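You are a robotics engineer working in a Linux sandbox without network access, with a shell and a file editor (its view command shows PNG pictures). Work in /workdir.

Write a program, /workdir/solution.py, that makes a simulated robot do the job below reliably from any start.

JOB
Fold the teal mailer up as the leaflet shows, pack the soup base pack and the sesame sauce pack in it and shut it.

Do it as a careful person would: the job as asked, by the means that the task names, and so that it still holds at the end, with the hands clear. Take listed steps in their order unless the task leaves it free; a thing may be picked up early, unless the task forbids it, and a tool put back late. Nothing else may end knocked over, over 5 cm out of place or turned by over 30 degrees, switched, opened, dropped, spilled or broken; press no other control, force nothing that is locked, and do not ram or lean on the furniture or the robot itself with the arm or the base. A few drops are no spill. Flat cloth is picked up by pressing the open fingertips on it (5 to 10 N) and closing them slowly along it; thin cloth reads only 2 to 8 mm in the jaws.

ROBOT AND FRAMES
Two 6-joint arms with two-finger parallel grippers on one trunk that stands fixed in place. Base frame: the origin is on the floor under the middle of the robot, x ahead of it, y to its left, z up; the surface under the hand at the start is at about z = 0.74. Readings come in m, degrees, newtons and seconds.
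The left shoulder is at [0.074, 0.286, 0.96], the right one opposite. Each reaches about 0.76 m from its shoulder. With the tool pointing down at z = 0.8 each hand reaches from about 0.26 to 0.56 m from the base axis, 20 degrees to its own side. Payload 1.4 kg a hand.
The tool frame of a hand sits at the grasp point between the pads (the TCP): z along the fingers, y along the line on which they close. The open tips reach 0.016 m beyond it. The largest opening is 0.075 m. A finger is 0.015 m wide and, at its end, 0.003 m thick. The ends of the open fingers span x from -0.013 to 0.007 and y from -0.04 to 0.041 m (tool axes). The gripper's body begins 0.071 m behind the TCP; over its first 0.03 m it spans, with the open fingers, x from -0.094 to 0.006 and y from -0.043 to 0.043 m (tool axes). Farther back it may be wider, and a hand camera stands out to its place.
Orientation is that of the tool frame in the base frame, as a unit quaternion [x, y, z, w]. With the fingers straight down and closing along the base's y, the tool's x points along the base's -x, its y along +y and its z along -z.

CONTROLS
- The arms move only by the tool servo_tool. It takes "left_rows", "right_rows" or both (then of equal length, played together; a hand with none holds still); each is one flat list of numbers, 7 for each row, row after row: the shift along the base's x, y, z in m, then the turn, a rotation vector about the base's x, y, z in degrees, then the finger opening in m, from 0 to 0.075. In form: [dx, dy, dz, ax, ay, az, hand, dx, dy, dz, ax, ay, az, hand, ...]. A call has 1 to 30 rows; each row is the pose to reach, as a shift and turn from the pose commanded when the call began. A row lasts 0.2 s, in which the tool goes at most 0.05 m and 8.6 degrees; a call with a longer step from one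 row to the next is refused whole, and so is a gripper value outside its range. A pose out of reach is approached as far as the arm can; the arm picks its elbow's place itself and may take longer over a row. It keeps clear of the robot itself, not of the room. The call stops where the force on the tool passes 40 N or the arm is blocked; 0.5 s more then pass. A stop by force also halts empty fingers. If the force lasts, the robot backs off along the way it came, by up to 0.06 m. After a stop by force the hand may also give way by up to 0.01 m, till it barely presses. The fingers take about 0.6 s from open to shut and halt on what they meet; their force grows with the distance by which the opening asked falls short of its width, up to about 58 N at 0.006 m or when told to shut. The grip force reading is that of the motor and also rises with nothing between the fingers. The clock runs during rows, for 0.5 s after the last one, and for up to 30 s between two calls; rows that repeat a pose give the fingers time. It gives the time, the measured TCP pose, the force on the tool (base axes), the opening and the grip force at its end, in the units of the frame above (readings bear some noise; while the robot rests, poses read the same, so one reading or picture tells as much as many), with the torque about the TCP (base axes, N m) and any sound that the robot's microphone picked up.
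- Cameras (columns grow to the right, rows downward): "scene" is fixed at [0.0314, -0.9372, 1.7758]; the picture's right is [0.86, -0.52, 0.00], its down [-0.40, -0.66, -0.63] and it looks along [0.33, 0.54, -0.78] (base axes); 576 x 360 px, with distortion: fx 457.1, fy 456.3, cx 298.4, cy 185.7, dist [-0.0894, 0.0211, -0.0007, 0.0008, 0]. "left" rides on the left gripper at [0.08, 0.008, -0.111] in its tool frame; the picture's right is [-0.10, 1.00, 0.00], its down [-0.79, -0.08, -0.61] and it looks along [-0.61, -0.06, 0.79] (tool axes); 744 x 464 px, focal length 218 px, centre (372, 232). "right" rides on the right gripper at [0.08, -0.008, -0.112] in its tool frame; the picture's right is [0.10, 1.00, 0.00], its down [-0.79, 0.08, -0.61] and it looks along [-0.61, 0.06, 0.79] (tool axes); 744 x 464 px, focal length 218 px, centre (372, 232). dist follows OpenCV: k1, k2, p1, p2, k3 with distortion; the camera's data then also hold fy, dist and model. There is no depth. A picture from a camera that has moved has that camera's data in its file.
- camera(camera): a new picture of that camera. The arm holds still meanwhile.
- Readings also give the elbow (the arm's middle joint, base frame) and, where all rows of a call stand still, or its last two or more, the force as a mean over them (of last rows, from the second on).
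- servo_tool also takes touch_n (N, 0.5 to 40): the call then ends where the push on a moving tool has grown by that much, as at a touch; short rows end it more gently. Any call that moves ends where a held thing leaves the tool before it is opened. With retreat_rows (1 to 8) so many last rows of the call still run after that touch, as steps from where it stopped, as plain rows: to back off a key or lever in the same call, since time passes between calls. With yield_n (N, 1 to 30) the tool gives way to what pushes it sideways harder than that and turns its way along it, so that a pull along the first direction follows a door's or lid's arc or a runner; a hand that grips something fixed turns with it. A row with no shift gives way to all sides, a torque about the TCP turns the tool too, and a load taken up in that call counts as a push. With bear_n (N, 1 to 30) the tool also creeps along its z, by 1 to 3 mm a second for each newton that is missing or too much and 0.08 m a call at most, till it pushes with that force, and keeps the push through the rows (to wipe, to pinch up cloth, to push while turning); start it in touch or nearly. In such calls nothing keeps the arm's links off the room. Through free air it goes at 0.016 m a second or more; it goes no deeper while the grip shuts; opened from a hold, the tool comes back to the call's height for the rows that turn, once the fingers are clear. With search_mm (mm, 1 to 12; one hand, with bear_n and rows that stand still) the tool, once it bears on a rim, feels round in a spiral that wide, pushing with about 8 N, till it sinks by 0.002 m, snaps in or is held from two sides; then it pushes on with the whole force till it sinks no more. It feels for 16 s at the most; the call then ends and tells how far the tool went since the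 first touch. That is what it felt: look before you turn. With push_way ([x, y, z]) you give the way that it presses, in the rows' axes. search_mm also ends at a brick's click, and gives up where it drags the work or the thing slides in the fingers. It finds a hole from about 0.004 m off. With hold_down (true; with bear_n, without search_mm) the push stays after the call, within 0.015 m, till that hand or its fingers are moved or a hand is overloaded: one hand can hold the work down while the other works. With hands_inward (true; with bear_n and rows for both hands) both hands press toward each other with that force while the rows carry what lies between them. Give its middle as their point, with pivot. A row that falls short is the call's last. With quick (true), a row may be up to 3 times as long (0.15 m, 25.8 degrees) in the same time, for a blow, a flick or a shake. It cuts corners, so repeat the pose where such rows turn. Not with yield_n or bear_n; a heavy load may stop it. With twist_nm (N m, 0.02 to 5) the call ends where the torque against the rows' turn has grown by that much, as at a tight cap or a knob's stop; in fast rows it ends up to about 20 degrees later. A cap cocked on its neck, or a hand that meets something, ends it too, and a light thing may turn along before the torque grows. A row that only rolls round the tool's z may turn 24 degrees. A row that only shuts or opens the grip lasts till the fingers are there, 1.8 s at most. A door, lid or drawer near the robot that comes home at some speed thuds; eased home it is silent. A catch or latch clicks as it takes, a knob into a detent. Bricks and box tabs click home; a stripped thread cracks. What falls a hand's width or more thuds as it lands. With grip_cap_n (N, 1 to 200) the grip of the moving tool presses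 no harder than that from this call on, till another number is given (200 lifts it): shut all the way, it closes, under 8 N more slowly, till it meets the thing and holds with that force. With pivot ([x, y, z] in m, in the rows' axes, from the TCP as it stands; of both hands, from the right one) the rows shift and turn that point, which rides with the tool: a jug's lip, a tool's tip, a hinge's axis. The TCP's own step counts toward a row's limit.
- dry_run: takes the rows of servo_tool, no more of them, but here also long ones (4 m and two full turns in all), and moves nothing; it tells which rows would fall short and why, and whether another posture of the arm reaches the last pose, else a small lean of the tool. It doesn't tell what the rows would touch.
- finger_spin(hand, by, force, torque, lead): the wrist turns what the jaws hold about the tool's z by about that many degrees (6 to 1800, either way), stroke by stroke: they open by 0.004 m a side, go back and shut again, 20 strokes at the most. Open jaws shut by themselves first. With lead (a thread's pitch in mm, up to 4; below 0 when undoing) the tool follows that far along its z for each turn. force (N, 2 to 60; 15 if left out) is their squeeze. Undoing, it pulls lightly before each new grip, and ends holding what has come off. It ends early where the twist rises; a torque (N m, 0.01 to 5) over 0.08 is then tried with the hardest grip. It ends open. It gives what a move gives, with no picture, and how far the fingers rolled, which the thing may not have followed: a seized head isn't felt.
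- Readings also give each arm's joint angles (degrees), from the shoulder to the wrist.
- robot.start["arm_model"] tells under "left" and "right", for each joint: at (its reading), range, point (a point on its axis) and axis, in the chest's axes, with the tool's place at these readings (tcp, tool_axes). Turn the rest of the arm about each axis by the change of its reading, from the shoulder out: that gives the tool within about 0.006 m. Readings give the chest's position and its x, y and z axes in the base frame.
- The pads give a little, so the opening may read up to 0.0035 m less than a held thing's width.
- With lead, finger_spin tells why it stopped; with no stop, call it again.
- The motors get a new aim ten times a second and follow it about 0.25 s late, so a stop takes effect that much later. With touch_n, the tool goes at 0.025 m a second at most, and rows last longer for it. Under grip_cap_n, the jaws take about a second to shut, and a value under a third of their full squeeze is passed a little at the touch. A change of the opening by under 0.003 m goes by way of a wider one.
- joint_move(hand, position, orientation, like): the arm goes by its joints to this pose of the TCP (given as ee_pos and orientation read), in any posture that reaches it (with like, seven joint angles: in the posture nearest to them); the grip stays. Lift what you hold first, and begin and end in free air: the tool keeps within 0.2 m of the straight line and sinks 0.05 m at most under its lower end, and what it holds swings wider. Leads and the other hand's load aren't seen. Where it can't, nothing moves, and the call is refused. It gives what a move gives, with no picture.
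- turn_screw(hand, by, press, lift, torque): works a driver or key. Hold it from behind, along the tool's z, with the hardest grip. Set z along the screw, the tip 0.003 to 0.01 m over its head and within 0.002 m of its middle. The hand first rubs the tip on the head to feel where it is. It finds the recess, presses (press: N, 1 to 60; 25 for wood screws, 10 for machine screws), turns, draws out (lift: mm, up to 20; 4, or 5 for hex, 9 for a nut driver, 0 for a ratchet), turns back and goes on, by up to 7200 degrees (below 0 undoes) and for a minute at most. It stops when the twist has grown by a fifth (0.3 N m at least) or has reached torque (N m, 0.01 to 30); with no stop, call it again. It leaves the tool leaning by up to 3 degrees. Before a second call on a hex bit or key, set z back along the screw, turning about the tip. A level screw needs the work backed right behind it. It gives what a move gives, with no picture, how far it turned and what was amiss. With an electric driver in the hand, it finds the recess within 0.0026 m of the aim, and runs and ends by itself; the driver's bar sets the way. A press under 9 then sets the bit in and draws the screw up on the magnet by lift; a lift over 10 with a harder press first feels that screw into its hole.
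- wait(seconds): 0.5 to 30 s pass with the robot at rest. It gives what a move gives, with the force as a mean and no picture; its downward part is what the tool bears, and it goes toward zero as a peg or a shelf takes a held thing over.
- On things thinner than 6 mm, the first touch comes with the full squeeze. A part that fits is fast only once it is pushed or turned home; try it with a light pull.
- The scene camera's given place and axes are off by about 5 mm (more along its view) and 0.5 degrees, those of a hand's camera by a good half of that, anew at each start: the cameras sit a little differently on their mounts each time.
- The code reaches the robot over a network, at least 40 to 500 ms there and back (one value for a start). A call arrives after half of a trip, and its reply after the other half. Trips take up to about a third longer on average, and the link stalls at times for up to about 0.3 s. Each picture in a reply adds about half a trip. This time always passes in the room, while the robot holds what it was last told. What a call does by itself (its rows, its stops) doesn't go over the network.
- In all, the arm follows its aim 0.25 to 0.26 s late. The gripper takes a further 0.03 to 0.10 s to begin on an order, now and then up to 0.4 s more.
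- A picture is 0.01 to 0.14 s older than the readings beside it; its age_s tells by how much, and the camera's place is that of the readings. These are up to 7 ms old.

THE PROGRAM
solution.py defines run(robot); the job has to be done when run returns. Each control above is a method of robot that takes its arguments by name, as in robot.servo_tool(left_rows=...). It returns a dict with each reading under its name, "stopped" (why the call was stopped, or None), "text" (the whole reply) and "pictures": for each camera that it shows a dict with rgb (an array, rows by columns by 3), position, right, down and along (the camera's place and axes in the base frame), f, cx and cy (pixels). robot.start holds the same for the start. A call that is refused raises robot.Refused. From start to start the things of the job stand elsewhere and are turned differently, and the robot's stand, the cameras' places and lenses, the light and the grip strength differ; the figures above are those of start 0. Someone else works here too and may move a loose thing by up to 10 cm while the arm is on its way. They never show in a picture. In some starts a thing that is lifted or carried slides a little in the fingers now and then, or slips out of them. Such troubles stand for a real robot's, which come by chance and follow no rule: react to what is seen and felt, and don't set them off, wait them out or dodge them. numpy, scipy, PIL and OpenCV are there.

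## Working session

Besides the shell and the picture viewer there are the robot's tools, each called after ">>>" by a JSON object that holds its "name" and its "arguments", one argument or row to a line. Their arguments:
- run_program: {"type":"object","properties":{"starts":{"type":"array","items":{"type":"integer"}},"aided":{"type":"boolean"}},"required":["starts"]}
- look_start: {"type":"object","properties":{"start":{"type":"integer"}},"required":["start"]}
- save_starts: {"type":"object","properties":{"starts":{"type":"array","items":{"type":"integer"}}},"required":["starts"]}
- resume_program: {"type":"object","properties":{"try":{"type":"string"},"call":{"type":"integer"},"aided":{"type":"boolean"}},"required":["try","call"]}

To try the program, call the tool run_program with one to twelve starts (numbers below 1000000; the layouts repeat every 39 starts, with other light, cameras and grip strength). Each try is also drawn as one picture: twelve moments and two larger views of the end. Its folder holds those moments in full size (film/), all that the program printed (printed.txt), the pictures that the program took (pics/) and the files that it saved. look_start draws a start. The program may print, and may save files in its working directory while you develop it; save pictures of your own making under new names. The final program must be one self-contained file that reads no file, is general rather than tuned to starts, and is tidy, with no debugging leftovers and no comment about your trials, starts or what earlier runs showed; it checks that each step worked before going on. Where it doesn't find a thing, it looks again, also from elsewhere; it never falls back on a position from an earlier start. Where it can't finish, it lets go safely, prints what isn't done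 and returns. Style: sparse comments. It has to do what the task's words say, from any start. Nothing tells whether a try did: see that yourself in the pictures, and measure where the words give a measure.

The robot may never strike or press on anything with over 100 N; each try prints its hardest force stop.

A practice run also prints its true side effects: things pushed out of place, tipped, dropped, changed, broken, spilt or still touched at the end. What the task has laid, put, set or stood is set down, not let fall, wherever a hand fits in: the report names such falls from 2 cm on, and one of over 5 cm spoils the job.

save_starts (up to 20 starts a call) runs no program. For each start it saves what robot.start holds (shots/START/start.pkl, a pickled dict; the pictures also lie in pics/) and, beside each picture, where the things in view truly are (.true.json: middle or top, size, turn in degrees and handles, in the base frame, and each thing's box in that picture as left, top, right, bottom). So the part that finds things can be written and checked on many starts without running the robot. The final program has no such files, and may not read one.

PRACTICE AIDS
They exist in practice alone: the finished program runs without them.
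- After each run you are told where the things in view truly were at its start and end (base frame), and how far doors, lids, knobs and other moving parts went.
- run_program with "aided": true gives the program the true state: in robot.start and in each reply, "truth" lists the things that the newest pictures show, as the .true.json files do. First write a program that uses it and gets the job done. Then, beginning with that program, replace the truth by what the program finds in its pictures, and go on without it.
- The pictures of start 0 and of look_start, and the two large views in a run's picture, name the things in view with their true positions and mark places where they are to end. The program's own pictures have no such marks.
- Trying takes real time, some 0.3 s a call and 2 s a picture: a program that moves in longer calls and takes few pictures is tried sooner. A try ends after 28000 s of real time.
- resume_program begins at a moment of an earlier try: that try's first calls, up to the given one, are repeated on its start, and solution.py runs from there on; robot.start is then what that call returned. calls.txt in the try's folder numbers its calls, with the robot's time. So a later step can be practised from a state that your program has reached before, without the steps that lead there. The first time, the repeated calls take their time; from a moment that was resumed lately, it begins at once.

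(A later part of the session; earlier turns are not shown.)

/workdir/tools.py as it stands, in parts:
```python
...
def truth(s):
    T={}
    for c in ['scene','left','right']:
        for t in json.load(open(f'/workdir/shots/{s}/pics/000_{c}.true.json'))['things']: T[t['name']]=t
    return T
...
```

```bash
cd /workdir && awk '/def upright/,/def pin/' old2/prim.py | head -80; awk '/def carry/,/def hold_box/' old2/prim.py | head -70; cat shots/0/pics/000_scene.true.json | head -120; ls runs | tail -12
```

```text
def upright(h, z):
    d = z - complex(60, 300 * SIDE[h]); lean = np.interp(abs(d), (400, 550), (0, 24))
    return rot('z', np.angle(d, deg=True)) @ rot('y', -lean) @ rot('z', -90 * SIDE[h]) @ DOWN
def tip_at(z, height, R, o=0, force=NO_FORCE): return Pose(vec(z.real, z.imag, height) - R @ TIP, R, o, vec(*force))
def shove(b, z, e, move):
    track = z + e * move[2]; h = 'left' if track.imag.mean() > 0 else 'right'
    park(b, HAND[SIDE[h]])
    A = lambda z, hh, f=NO_FORCE: tip_at(z, hh, upright(h, z), force=f)
    b.move(**{h: [A(track[0], 60)]}); b.move(**{h: [A(track[0], 6), A(track[0], 0, (0, 0, -2))]}, step=15)
    v = np.gradient(track); v *= 1.5 / abs(v)
    b.move(**{h: [A(p, 0, (f.real, f.imag, -2)) for p, f in zip(track[1:], v[1:])]}, step=8)
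    b.move(**{h: [A(track[-1] - 3 * v[-1], 1), A(track[-1] - 3 * v[-1], 60)]})
def packs(b):
    T = {t['name']: t for t in b.reply['truth']}
    return [(complex(*T[n]['centre'][:2]) * 1000, T[n]['yaw']) for n in ('soup base pack', 'sesame sauce pack') if n in T]
def rect(z, yaw): return z + spin(yaw) * np.array([45 + 26j, -45 + 26j, -45 - 26j, 45 - 26j])
def carry(b, h, a, c):
    def R(z, yaw):
        rad = np.angle(z - complex(60, 300 * SIDE[h]), deg=True); return rot('z', rad + wrap(yaw - rad, 180)) @ rot('y', -5) @ DOWN
    A = lambda p, hh, o: tip_at(p[0], hh, R(*p), o)
    b.move(**{h: [A(a, 60, 75)]}); b.move(**{h: A(a, 5, 75)}, step=15); b.settle(h)
    b.move(**{h: A(a, 5, 0)}, rest=5, grip_cap_n=12); say('grip', b.opening(h), b.reply[h + '_wrist_force'])
    b.move(**{h: [A(a, 50, 0), A(c, 50, 0)]}); b.tell('carried', h); b.move(**{h: A(c, 5, 0)}, step=10); b.move(**{h: A(c, 5, 75)}, rest=3, grip_cap_n=200); b.move(**{h: A(c, 60, 75)})
def ang(b, n):
    T = {t['name'][12:]: t for t in b.reply.get('truth') or []}
    return T[n]['now'] if n in T else 0
def face(b, p, R, o, force=NO_FORCE, deep=0):
    """The inner face of the finger on the -y side touches p."""
    f = -np.sign(R[1, 1]); return b.at(p + 1.5 * f * R[:, 1] + deep * R[:, 2], R, o, f, force)
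def W(X, a, w, r, off=0): return vec(X, WALL_Y, 1.5) + rot('x', -a) @ (vec(0, -103, 0) + rot('x', -w) @ vec(0, -r, -off))
def w1(b):
    h = 'left'; X = -45; E = FRONT_EDGE; RH = edgewise(1, 15, -14)
    A = lambda p, pitch=5, o=66, force=NO_FORCE, tilt=0, deep=0: face(b, p, edgewise(-1, tilt, pitch), o, force, deep)
    b.move(left=A(vec(X, -125, 50)), right=b.at((X + 10, 98, 80), RH))
    pin(b, 'right', (X + 10, 98), RH, (0, -1, -18)); b.mark('pin')
    def arc(a, P=6, F=1.6, r=58.2, dz=0, dn=0):
        R = rot('z', np.interp(a, (9, 12), (5, -4))) @ edgewise(-1, np.interp(a, (3, 9, 25, 44), (-6, 22, 22, 10)), 5 + .3 * a)
        return face(b, W(X, a, 0, r, 0.5) + vec(0, 0, dz) + 5 * R[:, 0], R, 66, rot('x', -a) @ vec(0, P, min(a / 8, F) - dn))
    for P in (6, 6, 6):
        b.move(left=[arc(0, 0, r=70, dz=40), arc(0, 0, r=63, dz=6)], step=15); b.settle(h)
        b.move(left=[arc(0, 0, r=62, dn=1.5), arc(0, 2, dn=2), arc(0, P, dn=2.5)], step=3, rest=1)
        b.move(left=[arc(a) for a in (3, 5, 7, 9, 12, 16, 20, 26, 32, 38, 44)]); b.tell('arc', h); b.mark('pry')
        b.move(left=[arc(32), arc(24, 4, .8), arc(18, 3, .3), arc(16, 0, 0), arc(16, 0, 0, 72)], step=20); b.snap('left', 'off'); b.retruth()
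        if ang(b, 'back wall') > 6 or fake(b): break
    U = lambda a, r=58.2, f=NO_FORCE, o=60: A(W(X, a, 0, r, 1.5), np.interp(a, (12, 30), (22, 30)), o, rot('x', -a) @ f, 0, 28)
    b.move(left=[U(13, 72), U(13, 60), U(13, 58.2, vec(0, 3, 0))], step=15); b.tell('under', h)
    b.move(left=[U(a, 58.2, vec(0, np.interp(a, (17, 55), (2.5, .3)), 1.3)) for a in (18, 24, 32, 40, 50, 60)], step=12); b.tell('raised', h)
    b.move(left=U(60, o=0, f=vec(0, 0, 1.3)), rest=4); b.tell('pinched', h); b.snap('left', 'pinched'); b.mark('pinch')
    unpin(b, 'right', 30); b.move(right=[b.at((40, 130, 60), RH), b.at((200, 150, 110), RH)]); park(b, 'right'); b.tell('free', h)
    G = lambda a, ab, F: A(W(X, a, ab - a, 58.2, 0), 90 - ab, 0, force=rot('x', -a) @ vec(0, 0, -F), deep=28)
    b.move(left=[G(*g) for g in ((48, 66, 0), (34, 74, 2), (17, 84, 3), (0, 95, 3))], step=10); b.tell('down', h); b.mark('down')
    b.move(left=G(0, 110, 3), step=10); b.reply = b.robot.wait(seconds=20); b.tell('held', h)
    b.move(left=[A(W(X, 0, 80, 58.2), 10, 0, deep=28), A(W(X, 0, 65, 58.2), 25, 0, deep=28)]); g = b.goal[h]._replace(opening=40)
    b.move(left=g, rest=2); b.move(left=g._replace(p=g.p - 50 * g.R[:, 2])); b.snap('left', 'released'); b.retruth(); park(b, h); b.mark('release')
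def w2(b, w0=60, goal=(370, -40, -95)):
    h = 'right'; X = 20
    G = lambda w, r=28, o=0, F=0: b.at(W(X, 0, w, r), edgewise(1, 0, 90 - w), o, force=(0, 0, -F))
    b.move(right=[G(80, 130, 40), G(w0 + 5, 80, 40)]); b.move(right=G(w0 + 5, 28, 26), step=12); b.settle(h); b.move(right=G(w0 + 5), rest=4); b.snap(h, 'pinch'); b.mark('pinch')
    for w in (90, 120, 142):
        b.move(right=[G(a, F=2.5) for a in np.linspace(w - 20 if w < 145 else w, w, 3)], step=10); b.tell(f'lean {w}', h)
    b.reply = b.robot.wait(seconds=25); b.tell('held', h); b.mark('lean')
    b.move(right=[G(120, F=1.5), G(100, F=.5), G(85)]); b.tell('back', h); b.retruth()
    b.place(goal); b.move(right=G(85), step=15, spin=4); b.tell('turned', h)
    b.move(right=G(85, o=30), rest=2); b.move(right=G(85, 110, 30)); b.snap(h, 'released'); b.retruth(); b.mark('turn')
def w3(b):
    a0 = ang(b, 'back wall') or 24
    h = 'right'; RH = edgewise(-1, 30)
    b.move(left=b.at((-190, 25, 80), RH)); pin(b, 'left', (-190, 25), RH, (0, 0, -14))
    def G(a, x=48, off=7, F=0):
        n = rot('x', a) @ vec(0, 0, 1); R = facing((-1, np.interp(a, (60, 130), (.3, -.1)), -.35), rot("x", np.clip(a, 75, 110)) @ vec(0, 0, 1))
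        return b.at(spot('back', vec(x, 232, -off), {'back': a}), R, 0, force=F * n)
    b.move(right=[G(70, 200), G(a0, 150, 25), G(a0, 48, 25)]); b.tell('under', h); b.snap('left', 'under'); b.mark('under')
    for l in ((30, 40, 50, 60), (70, 80, 90, 100), (110, 120, 130, 140), (148,)):
        b.move(right=[G(a, F=1.1) for a in l], step=20); b.tell(f'push {l[-1]}', h)
    b.snap('scene', 'over'); b.reply = b.robot.wait(seconds=25); b.tell('held', h); b.mark('over')
    b.move(right=[G(a, F=1.1 * (a - 80) / 60) for a in (130, 115, 100, 85)] + [G(80, 48, 20), G(80, 170, 20)]); unpin(b, 'left', 60); b.snap('left', 'end'); b.retruth(); b.mark('off')
def shift(b, goal):
    h = 'right'; G = lambda r=28, o=0: b.at(W(20, 0, 82, r), edgewise(1, 10, 8), o)
    b.move(right=[G(130, 40), G(80, 40)]); b.move(right=G(28, 30), step=12); b.move(right=G(), rest=4)
    b.place(goal); b.move(right=G(), step=15, spin=4); b.move(right=G(o=30), rest=2); b.move(right=G(110, 30)); b.snap(h, 'shifted'); b.retruth(); b.mark('shift')
def carry(b, h, a, c):
    def R(z, yaw):
        rad = np.angle(z - complex(60, 300 * SIDE[h]), deg=True); return rot('z', rad + wrap(yaw - rad, 180)) @ rot('y', -5) @ DOWN
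    A = lambda p, hh, o: tip_at(p[0], hh, R(*p), o)
    b.move(**{h: [A(a, 60, 75)]}); b.move(**{h: A(a, 5, 75)}, step=15); b.settle(h)
    b.move(**{h: A(a, 5, 0)}, rest=5, grip_cap_n=12); say('grip', b.opening(h), b.reply[h + '_wrist_force'])
    b.move(**{h: [A(a, 50, 0), A(c, 50, 0)]}); b.tell('carried', h); b.move(**{h: A(c, 5, 0)}, step=10); b.move(**{h: A(c, 5, 75)}, rest=3, grip_cap_n=200); b.move(**{h: A(c, 60, 75)})
def ang(b, n):
    T = {t['name'][12:]: t for t in b.reply.get('truth') or []}
    return T[n]['now'] if n in T else 0
def face(b, p, R, o, force=NO_FORCE, deep=0):
    """The inner face of the finger on the -y side touches p."""
    f = -np.sign(R[1, 1]); return b.at(p + 1.5 * f * R[:, 1] + deep * R[:, 2], R, o, f, force)
def W(X, a, w, r, off=0): return vec(X, WALL_Y, 1.5) + rot('x', -a) @ (vec(0, -103, 0) + rot('x', -w) @ vec(0, -r, -off))
def w1(b):
    h = 'left'; X = -45; E = FRONT_EDGE; RH = edgewise(1, 15, -14)
    A = lambda p, pitch=5, o=66, force=NO_FORCE, tilt=0, deep=0: face(b, p, edgewise(-1, tilt, pitch), o, force, deep)
    b.move(left=A(vec(X, -125, 50)), right=b.at((X + 10, 98, 80), RH))
    pin(b, 'right', (X + 10, 98), RH, (0, -1, -18)); b.mark('pin')
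    def arc(a, P=6, F=1.6, r=58.2, dz=0, dn=0):
        R = rot('z', np.interp(a, (9, 12), (5, -4))) @ edgewise(-1, np.interp(a, (3, 9, 25, 44), (-6, 22, 22, 10)), 5 + .3 * a)
        return face(b, W(X, a, 0, r, 0.5) + vec(0, 0, dz) + 5 * R[:, 0], R, 66, rot('x', -a) @ vec(0, P, min(a / 8, F) - dn))
    for P in (6, 6, 6):
        b.move(left=[arc(0, 0, r=70, dz=40), arc(0, 0, r=63, dz=6)], step=15); b.settle(h)
        b.move(left=[arc(0, 0, r=62, dn=1.5), arc(0, 2, dn=2), arc(0, P, dn=2.5)], step=3, rest=1)
        b.move(left=[arc(a) for a in (3, 5, 7, 9, 12, 16, 20, 26, 32, 38, 44)]); b.tell('arc', h); b.mark('pry')
        b.move(left=[arc(32), arc(24, 4, .8), arc(18, 3, .3), arc(16, 0, 0), arc(16, 0, 0, 72)], step=20); b.snap('left', 'off'); b.retruth()
        if ang(b, 'back wall') > 6 or fake(b): break
    U = lambda a, r=58.2, f=NO_FORCE, o=60: A(W(X, a, 0, r, 1.5), np.interp(a, (12, 30), (22, 30)), o, rot('x', -a) @ f, 0, 28)
    b.move(left=[U(13, 72), U(13, 60), U(13, 58.2, vec(0, 3, 0))], step=15); b.tell('under', h)
    b.move(left=[U(a, 58.2, vec(0, np.interp(a, (17, 55), (2.5, .3)), 1.3)) for a in (18, 24, 32, 40, 50, 60)], step=12); b.tell('raised', h)
    b.move(left=U(60, o=0, f=vec(0, 0, 1.3)), rest=4); b.tell('pinched', h); b.snap('left', 'pinched'); b.mark('pinch')
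    unpin(b, 'right', 30); b.move(right=[b.at((40, 130, 60), RH), b.at((200, 150, 110), RH)]); park(b, 'right'); b.tell('free', h)
    G = lambda a, ab, F: A(W(X, a, ab - a, 58.2, 0), 90 - ab, 0, force=rot('x', -a) @ vec(0, 0, -F), deep=28)
    b.move(left=[G(*g) for g in ((48, 66, 0), (34, 74, 2), (17, 84, 3), (0, 95, 3))], step=10); b.tell('down', h); b.mark('down')
    b.move(left=G(0, 110, 3), step=10); b.reply = b.robot.wait(seconds=20); b.tell('held', h)
    b.move(left=[A(W(X, 0, 80, 58.2), 10, 0, deep=28), A(W(X, 0, 65, 58.2), 25, 0, deep=28)]); g = b.goal[h]._replace(opening=40)
    b.move(left=g, rest=2); b.move(left=g._replace(p=g.p - 50 * g.R[:, 2])); b.snap('left', 'released'); b.retruth(); park(b, h); b.mark('release')
def w2(b, w0=60, goal=(370, -40, -95)):
    h = 'right'; X = 20
    G = lambda w, r=28, o=0, F=0: b.at(W(X, 0, w, r), edgewise(1, 0, 90 - w), o, force=(0, 0, -F))
    b.move(right=[G(80, 130, 40), G(w0 + 5, 80, 40)]); b.move(right=G(w0 + 5, 28, 26), step=12); b.settle(h); b.move(right=G(w0 + 5), rest=4); b.snap(h, 'pinch'); b.mark('pinch')
    for w in (90, 120, 142):
        b.move(right=[G(a, F=2.5) for a in np.linspace(w - 20 if w < 145 else w, w, 3)], step=10); b.tell(f'lean {w}', h)
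    b.reply = b.robot.wait(seconds=25); b.tell('held', h); b.mark('lean')
    b.move(right=[G(120, F=1.5), G(100, F=.5), G(85)]); b.tell('back', h); b.retruth()
    b.place(goal); b.move(right=G(85), step=15, spin=4); b.tell('turned', h)
    b.move(right=G(85, o=30), rest=2); b.move(right=G(85, 110, 30)); b.snap(h, 'released'); b.retruth(); b.mark('turn')
def w3(b):
    a0 = ang(b, 'back wall') or 24
    h = 'right'; RH = edgewise(-1, 30)
    b.move(left=b.at((-190, 25, 80), RH)); pin(b, 'left', (-190, 25), RH, (0, 0, -14))
    def G(a, x=48, off=7, F=0):
        n = rot('x', a) @ vec(0, 0, 1); R = facing((-1, np.interp(a, (60, 130), (.3, -.1)), -.35), rot("x", np.clip(a, 75, 110)) @ vec(0, 0, 1))
        return b.at(spot('back', vec(x, 232, -off), {'back': a}), R, 0, force=F * n)
    b.move(right=[G(70, 200), G(a0, 150, 25), G(a0, 48, 25)]); b.tell('under', h); b.snap('left', 'under'); b.mark('under')
    for l in ((30, 40, 50, 60), (70, 80, 90, 100), (110, 120, 130, 140), (148,)):
        b.move(right=[G(a, F=1.1) for a in l], step=20); b.tell(f'push {l[-1]}', h)
    b.snap('scene', 'over'); b.reply = b.robot.wait(seconds=25); b.tell('held', h); b.mark('over')
    b.move(right=[G(a, F=1.1 * (a - 80) / 60) for a in (130, 115, 100, 85)] + [G(80, 48, 20), G(80, 170, 20)]); unpin(b, 'left', 60); b.snap('left', 'end'); b.retruth(); b.mark('off')
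def shift(b, goal):
    h = 'right'; G = lambda r=28, o=0: b.at(W(20, 0, 82, r), edgewise(1, 10, 8), o)
    b.move(right=[G(130, 40), G(80, 40)]); b.move(right=G(28, 30), step=12); b.move(right=G(), rest=4)
    b.place(goal); b.move(right=G(), step=15, spin=4); b.move(right=G(o=30), rest=2); b.move(right=G(110, 30)); b.snap(h, 'shifted'); b.retruth(); b.mark('shift')
def ears(b, s):
    h, k = HAND[s], HAND[-s]; RH = edgewise(-s, 20); R = edgewise(s, 42); Z = 17; Y = 54.5
    b.folds = dict(front=80, back=80); b.watch = ('lid', 'tuck', 'wing+', 'wing-', 'front', 'back')
    A = lambda x, y, o, f=NO_FORCE, z=Z: b.at((s * x, y, z), R, o, force=vec(*f) * (s, 1, 1))
    b.move(**{k: b.at((-s * 90, -8, 110), RH), h: A(160, 0, 75, z=110)}); b.move(**{k: b.at((-s * 45, -12, 70), RH)}); pin(b, k, (-s * 45, -12), RH, (0, 0, -18)); b.mark('pin')
    def rear(e, F=1.8, z=13, dx=0):
{"time_s": 0.0, "things": [{"name": "teal mailer", "centre": [0.447, -0.212, 0.741], "size": [0.176, 0.103, 0.003], "yaw": 158.0, "tilt": 0, "foot_top_z": [0.74, 0.743], "box": [260, 170, 325, 205]}, {"name": "soup base pack", "centre": [0.338, 0.011, 0.748], "size": [0.09, 0.052, 0.017], "yaw": 11.0, "tilt": 0, "foot_top_z": [0.74, 0.757], "box": [208, 139, 242, 166]}, {"name": "teal mailer inside", "top": [0.445, -0.215, 0.743], "size": [0.132, 0.076], "yaw": 158.0}, {"name": "sesame sauce pack", "centre": [0.47, -0.014, 0.748], "size": [0.09, 0.052, 0.017], "yaw": -37.0, "tilt": 0, "foot_top_z": [0.74, 0.757], "box": [266, 139, 281, 150]}, {"name": "teal mailer right front ear", "centre": [0.377, -0.097, 0.741], "handles": [[0.36, -0.094, 0.741]], "moves": "turns", "axis": [0.38, 0.93, 0.0], "pivot": [0.399, -0.104, 0.741], "now": -0.0, "shut_open": [90.0, 0.0], "box": [243, 163, 261, 178]}, {"name":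 "teal mailer right back ear", "centre": [0.317, -0.245, 0.741], "handles": [[0.303, -0.235, 0.741]], "moves": "turns", "axis": [0.38, 0.93, 0.0], "pivot": [0.337, -0.255, 0.741], "now": 0.0, "shut_open": [90.0, 0.0], "box": [249, 205, 267, 222]}, {"name": "teal mailer right inner wall", "centre": [0.278, -0.143, 0.741], "handles": [[0.258, -0.135, 0.741]], "moves": "turns", "axis": [0.38, 0.93, 0.0], "pivot": [0.304, -0.153, 0.741], "now": -0.0, "shut_open": [90.0, 0.0], "box": [218, 180, 240, 209]}, {"name": "teal mailer right lid wing", "centre": [0.295, -0.323, 0.741], "handles": [[0.272, -0.325, 0.741]], "moves": "turns", "axis": [0.38, 0.93, 0.0], "pivot": [0.316, -0.33, 0.741], "now": 0.0, "shut_open": [90.0, 0.0], "box": [254, 222, 274, 250]}, {"name": "teal mailer right wall top", "centre": [0.307, -0.155, 0.741], "moves": "turns", "axis": [0.38, 0.93, 0.0], "pivot": [0.31, -0.156, 0.741], "now": -0.0, "shut_open": [90.0, 0.0], "box": [238, 180, 242, 208]}, {"name": "teal mailer right outer wall", "centre": [0.338, -0.167, 0.741], "moves": "turns", "axis": [0.38, 0.93, 0.0], "pivot": [0.365, -0.178, 0.741], "now": -0.0, "shut_open": [90.0, 0.0], "box": [240, 177, 263, 208]}, {"name": "teal mailer back wall", "centre": [0.416, -0.287, 0.741], "moves": "turns", "axis": [-0.93, 0.38, 0.0], "pivot": [0.427, -0.259, 0.741], "now": -0.0, "shut_open": [90.0, 0.0], "box": [264, 197, 328, 222]}, {"name": "teal mailer lid", "centre": [0.386, -0.36, 0.741], "moves": "turns", "axis": [-0.93, 0.38, 0.0], "pivot": [0.405, -0.314, 0.741], "now": -0.0, "shut_open": [90.0, 0.0], "box": [270, 214, 333, 253]}, {"name": "teal mailer tuck flap", "centre": [0.358, -0.43, 0.741], "handles": [[0.351, -0.447, 0.741]], "moves": "turns", "axis": [-0.93, 0.38, 0.0], "pivot": [0.368, -0.406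, 0.741], "now": -0.0, "shut_open": [90.0, 0.0], "box": [277, 244, 333, 269]}, {"name": "teal mailer front wall", "centre": [0.477, -0.137, 0.741], "moves": "turns", "axis": [0.93, -0.38, 0.0], "pivot": [0.466, -0.164, 0.741], "now": 0.0, "shut_open": [90.0, 0.0], "box": [258, 156, 318, 177]}, {"name": "teal mailer left back ear", "centre": [0.516, -0.326, 0.741], "handles": [[0.534, -0.329, 0.741]], "moves": "turns", "axis": [-0.38, -0.93, 0.0], "pivot": [0.495, -0.319, 0.741], "now": 0.0, "shut_open": [90.0, 0.0], "box": [324, 196, 343, 213]}, {"name": "teal mailer left lid wing", "centre": [0.478, -0.397, 0.741], "handles": [[0.493, -0.415, 0.741]], "moves": "turns", "axis": [-0.38, -0.93, 0.0], "pivot": [0.458, -0.388, 0.741], "now": 0.0, "shut_open": [90.0, 0.0], "box": [326, 215, 348, 242]}]}066_start38
067_start38
068_start38
069_start38
070_start14
070_start17
070_start19
070_start26
070_start27
070_start30
070_start33
070_start6
```

View /workdir/start0/pics/000_scene.png

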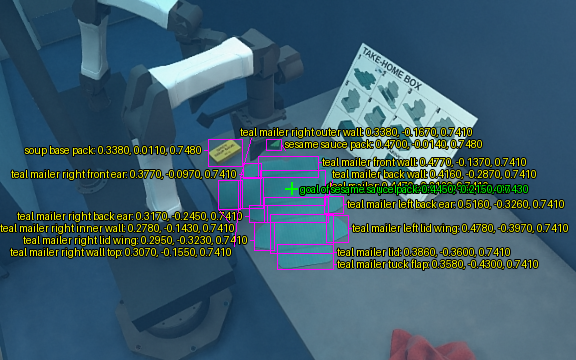

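```bash
cd /workdir && sed -n 179,187p old2/prim.py; cat > lay.py <<'E'
from src0 import *
for s in range(39):
    T=truth(s); f=lambda n:(f"({T[n]['centre'][0]*1000:4.0f},{T[n]['centre'][1]*1000:4.0f},{T[n]['yaw']:4.0f})" if n in T else '      -       ')
    print(s,f('teal mailer'),f('soup base pack'),f('sesame sauce pack'),[n for n in T if 'mailer' not in n and 'pack' not in n])
E
python3 lay.py; ls runs/070_start19; cat runs/070_start19/printed.txt | head
```

```text
def pack_in(b, a, level):
    h = 'left'; z, yaw = a; rad = np.angle(z - complex(60, 300), deg=True); R = rot('z', rad + wrap(yaw - rad, 180)) @ rot('y', -8) @ DOWN
    b.folds = dict(front=85, back=89); b.watch = ('lid', 'tuck', 'wing+', 'wing-', 'back', 'front')
    b.move(left=tip_at(z, 120, R, 75)); b.move(left=tip_at(z, 50, R, 75)); b.move(left=tip_at(z, 5, R, 75), step=15); b.settle(h)
    b.move(left=tip_at(z, 5, R, 0), rest=5, grip_cap_n=12); say('grip', b.opening(h))
    D = lambda z, o=0, y=3: b.at((0, y, z), edgewise(-1, 8, 9), o); V = b.at((-190, -30, 100), edgewise(-1, 8, 6))
    b.move(left=[tip_at(z, 100, R), V, D(100, y=-25), D(75, y=-12)]); b.move(left=D(11 + 17 * level), step=10); b.tell('in', h)
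    b.move(left=D(11 + 17 * level, 62), rest=3, grip_cap_n=200); b.move(left=[D(75, 62, -13), D(100, 62, -30), V._replace(opening=62)]); b.snap(h, 'packed'); b.mark('pack')
def overhand(s, dip): return facing((-s * cos(dip), 0, -sin(dip)), (0, 0, 1))
0 ( 447,-212, 158) ( 338,  11,  11) ( 470, -14, -37) []
1 ( 388,-179, -76) ( 437, 179, 103) ( 527,  61,   6) []
2 ( 336, -36, -92) ( 450, 180,  11) ( 576, 112, -91) []
3 ( 537,-151,  57) ( 312, 169, -25) ( 606, 153,-172) ['red t-shirt']
4 ( 370,-132, -44) ( 354, 104,  72) ( 466, 126,-158) []
5 ( 420,-143, -68) ( 476, 146,   4) ( 607, 154,  41) ['red t-shirt']
6 ( 313,-185, -74) ( 422,  45,  79) ( 531, 128, 175) []
7 ( 382,-154, -61) ( 354,  99, -12) ( 517,  87, 131) []
8 ( 345,  -4, -82) ( 333, 250,-176) ( 499, 216, 120) ['red t-shirt']
9 ( 400,-104, -22) ( 268,  76, 109) ( 441, 189, -17) []
10 ( 392,-190, -85) ( 370, 127, 166) ( 542, 100, -86) []
11 ( 357,-139, 179) ( 253,  30,   7) ( 548,  82, 137) []
12 ( 468,-219, -74) ( 399,  71,  52) ( 530,  32,-111) []
13 ( 366,-113,-151) ( 400, 123, 175) ( 522, 113,-169) []
14 ( 342,-126, -67) ( 349, 140,  -9) ( 649, 102,  94) []
15 ( 532,-122, 142) ( 653, 161, 113) ( 493, 174,  97) ['red t-shirt']
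16 ( 427,-272,-100) ( 379, -44,  74) ( 536, -43, -96) []
17 ( 346,-146, -32) ( 252, 226, -80) ( 424, 203, 108) []
18 ( 424,-147,-123) ( 387,  79, 155) ( 545,  97,-138) []
19 ( 492,-311,-108) ( 402, -41,  55) ( 688,   5,  -2) []
20 ( 456,-192, -11) ( 323,  39,  47) ( 508, 105,-175) []
21 ( 430,-100,-101) ( 344,  87, -11) ( 596,  26,  10) []
22 ( 383,-143,-102) ( 399, 137,-157) ( 575,  73,-116) []
23 ( 373,-156,-100) ( 322, 146, 165) ( 503,  69, 110) []
24 ( 378,-252,-103) ( 312,  -2,-120) ( 464,  75, 176) []
25 ( 310,-168, -66) ( 359, 162, -50) ( 477, 110,  27) []
26 ( 329,-124, -90) ( 205, 155, -46) ( 463, 152, 119) []
27 ( 444,-275, -93) ( 353,  13,  18) ( 550,  11, 158) []
28 ( 388,-143, -84) ( 434, 145,-129) ( 585,  73, 158) []
29 ( 414,-173,-129) ( 439, 144, -66) ( 589, 162, 160) []
30 ( 445,-256, 170) ( 394,  13, -96) ( 579, -30, 103) []
31 ( 449, -82,-135) ( 397, 208,-100) ( 612, 193, -66) ['red t-shirt']
32 ( 376, -65, -99) ( 566, 142,-176) ( 378, 190, -26) []
33 ( 262, -98,-123) ( 263, 189, -10) ( 471, 162,-120) []
34 ( 446, -88,-175) ( 325,  59,  10) ( 459,  65, 172) []
35 ( 288, -15,-105) ( 540,  98,-164) ( 546, 198,-152) []
36 ( 369,-209,-101) ( 314,  30,-154) ( 597,  -8,  52) []
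37 ( 362,-130, -91) ( 248, 146,-109) ( 432, 144, -95) []
38 ( 376,-141, -92) ( 367, 159,  19) ( 517, 159,  48) []
cal.pkl
calls.txt
film
film.png
log.pkl
log.txt
pics
printed.txt
solution.py
```

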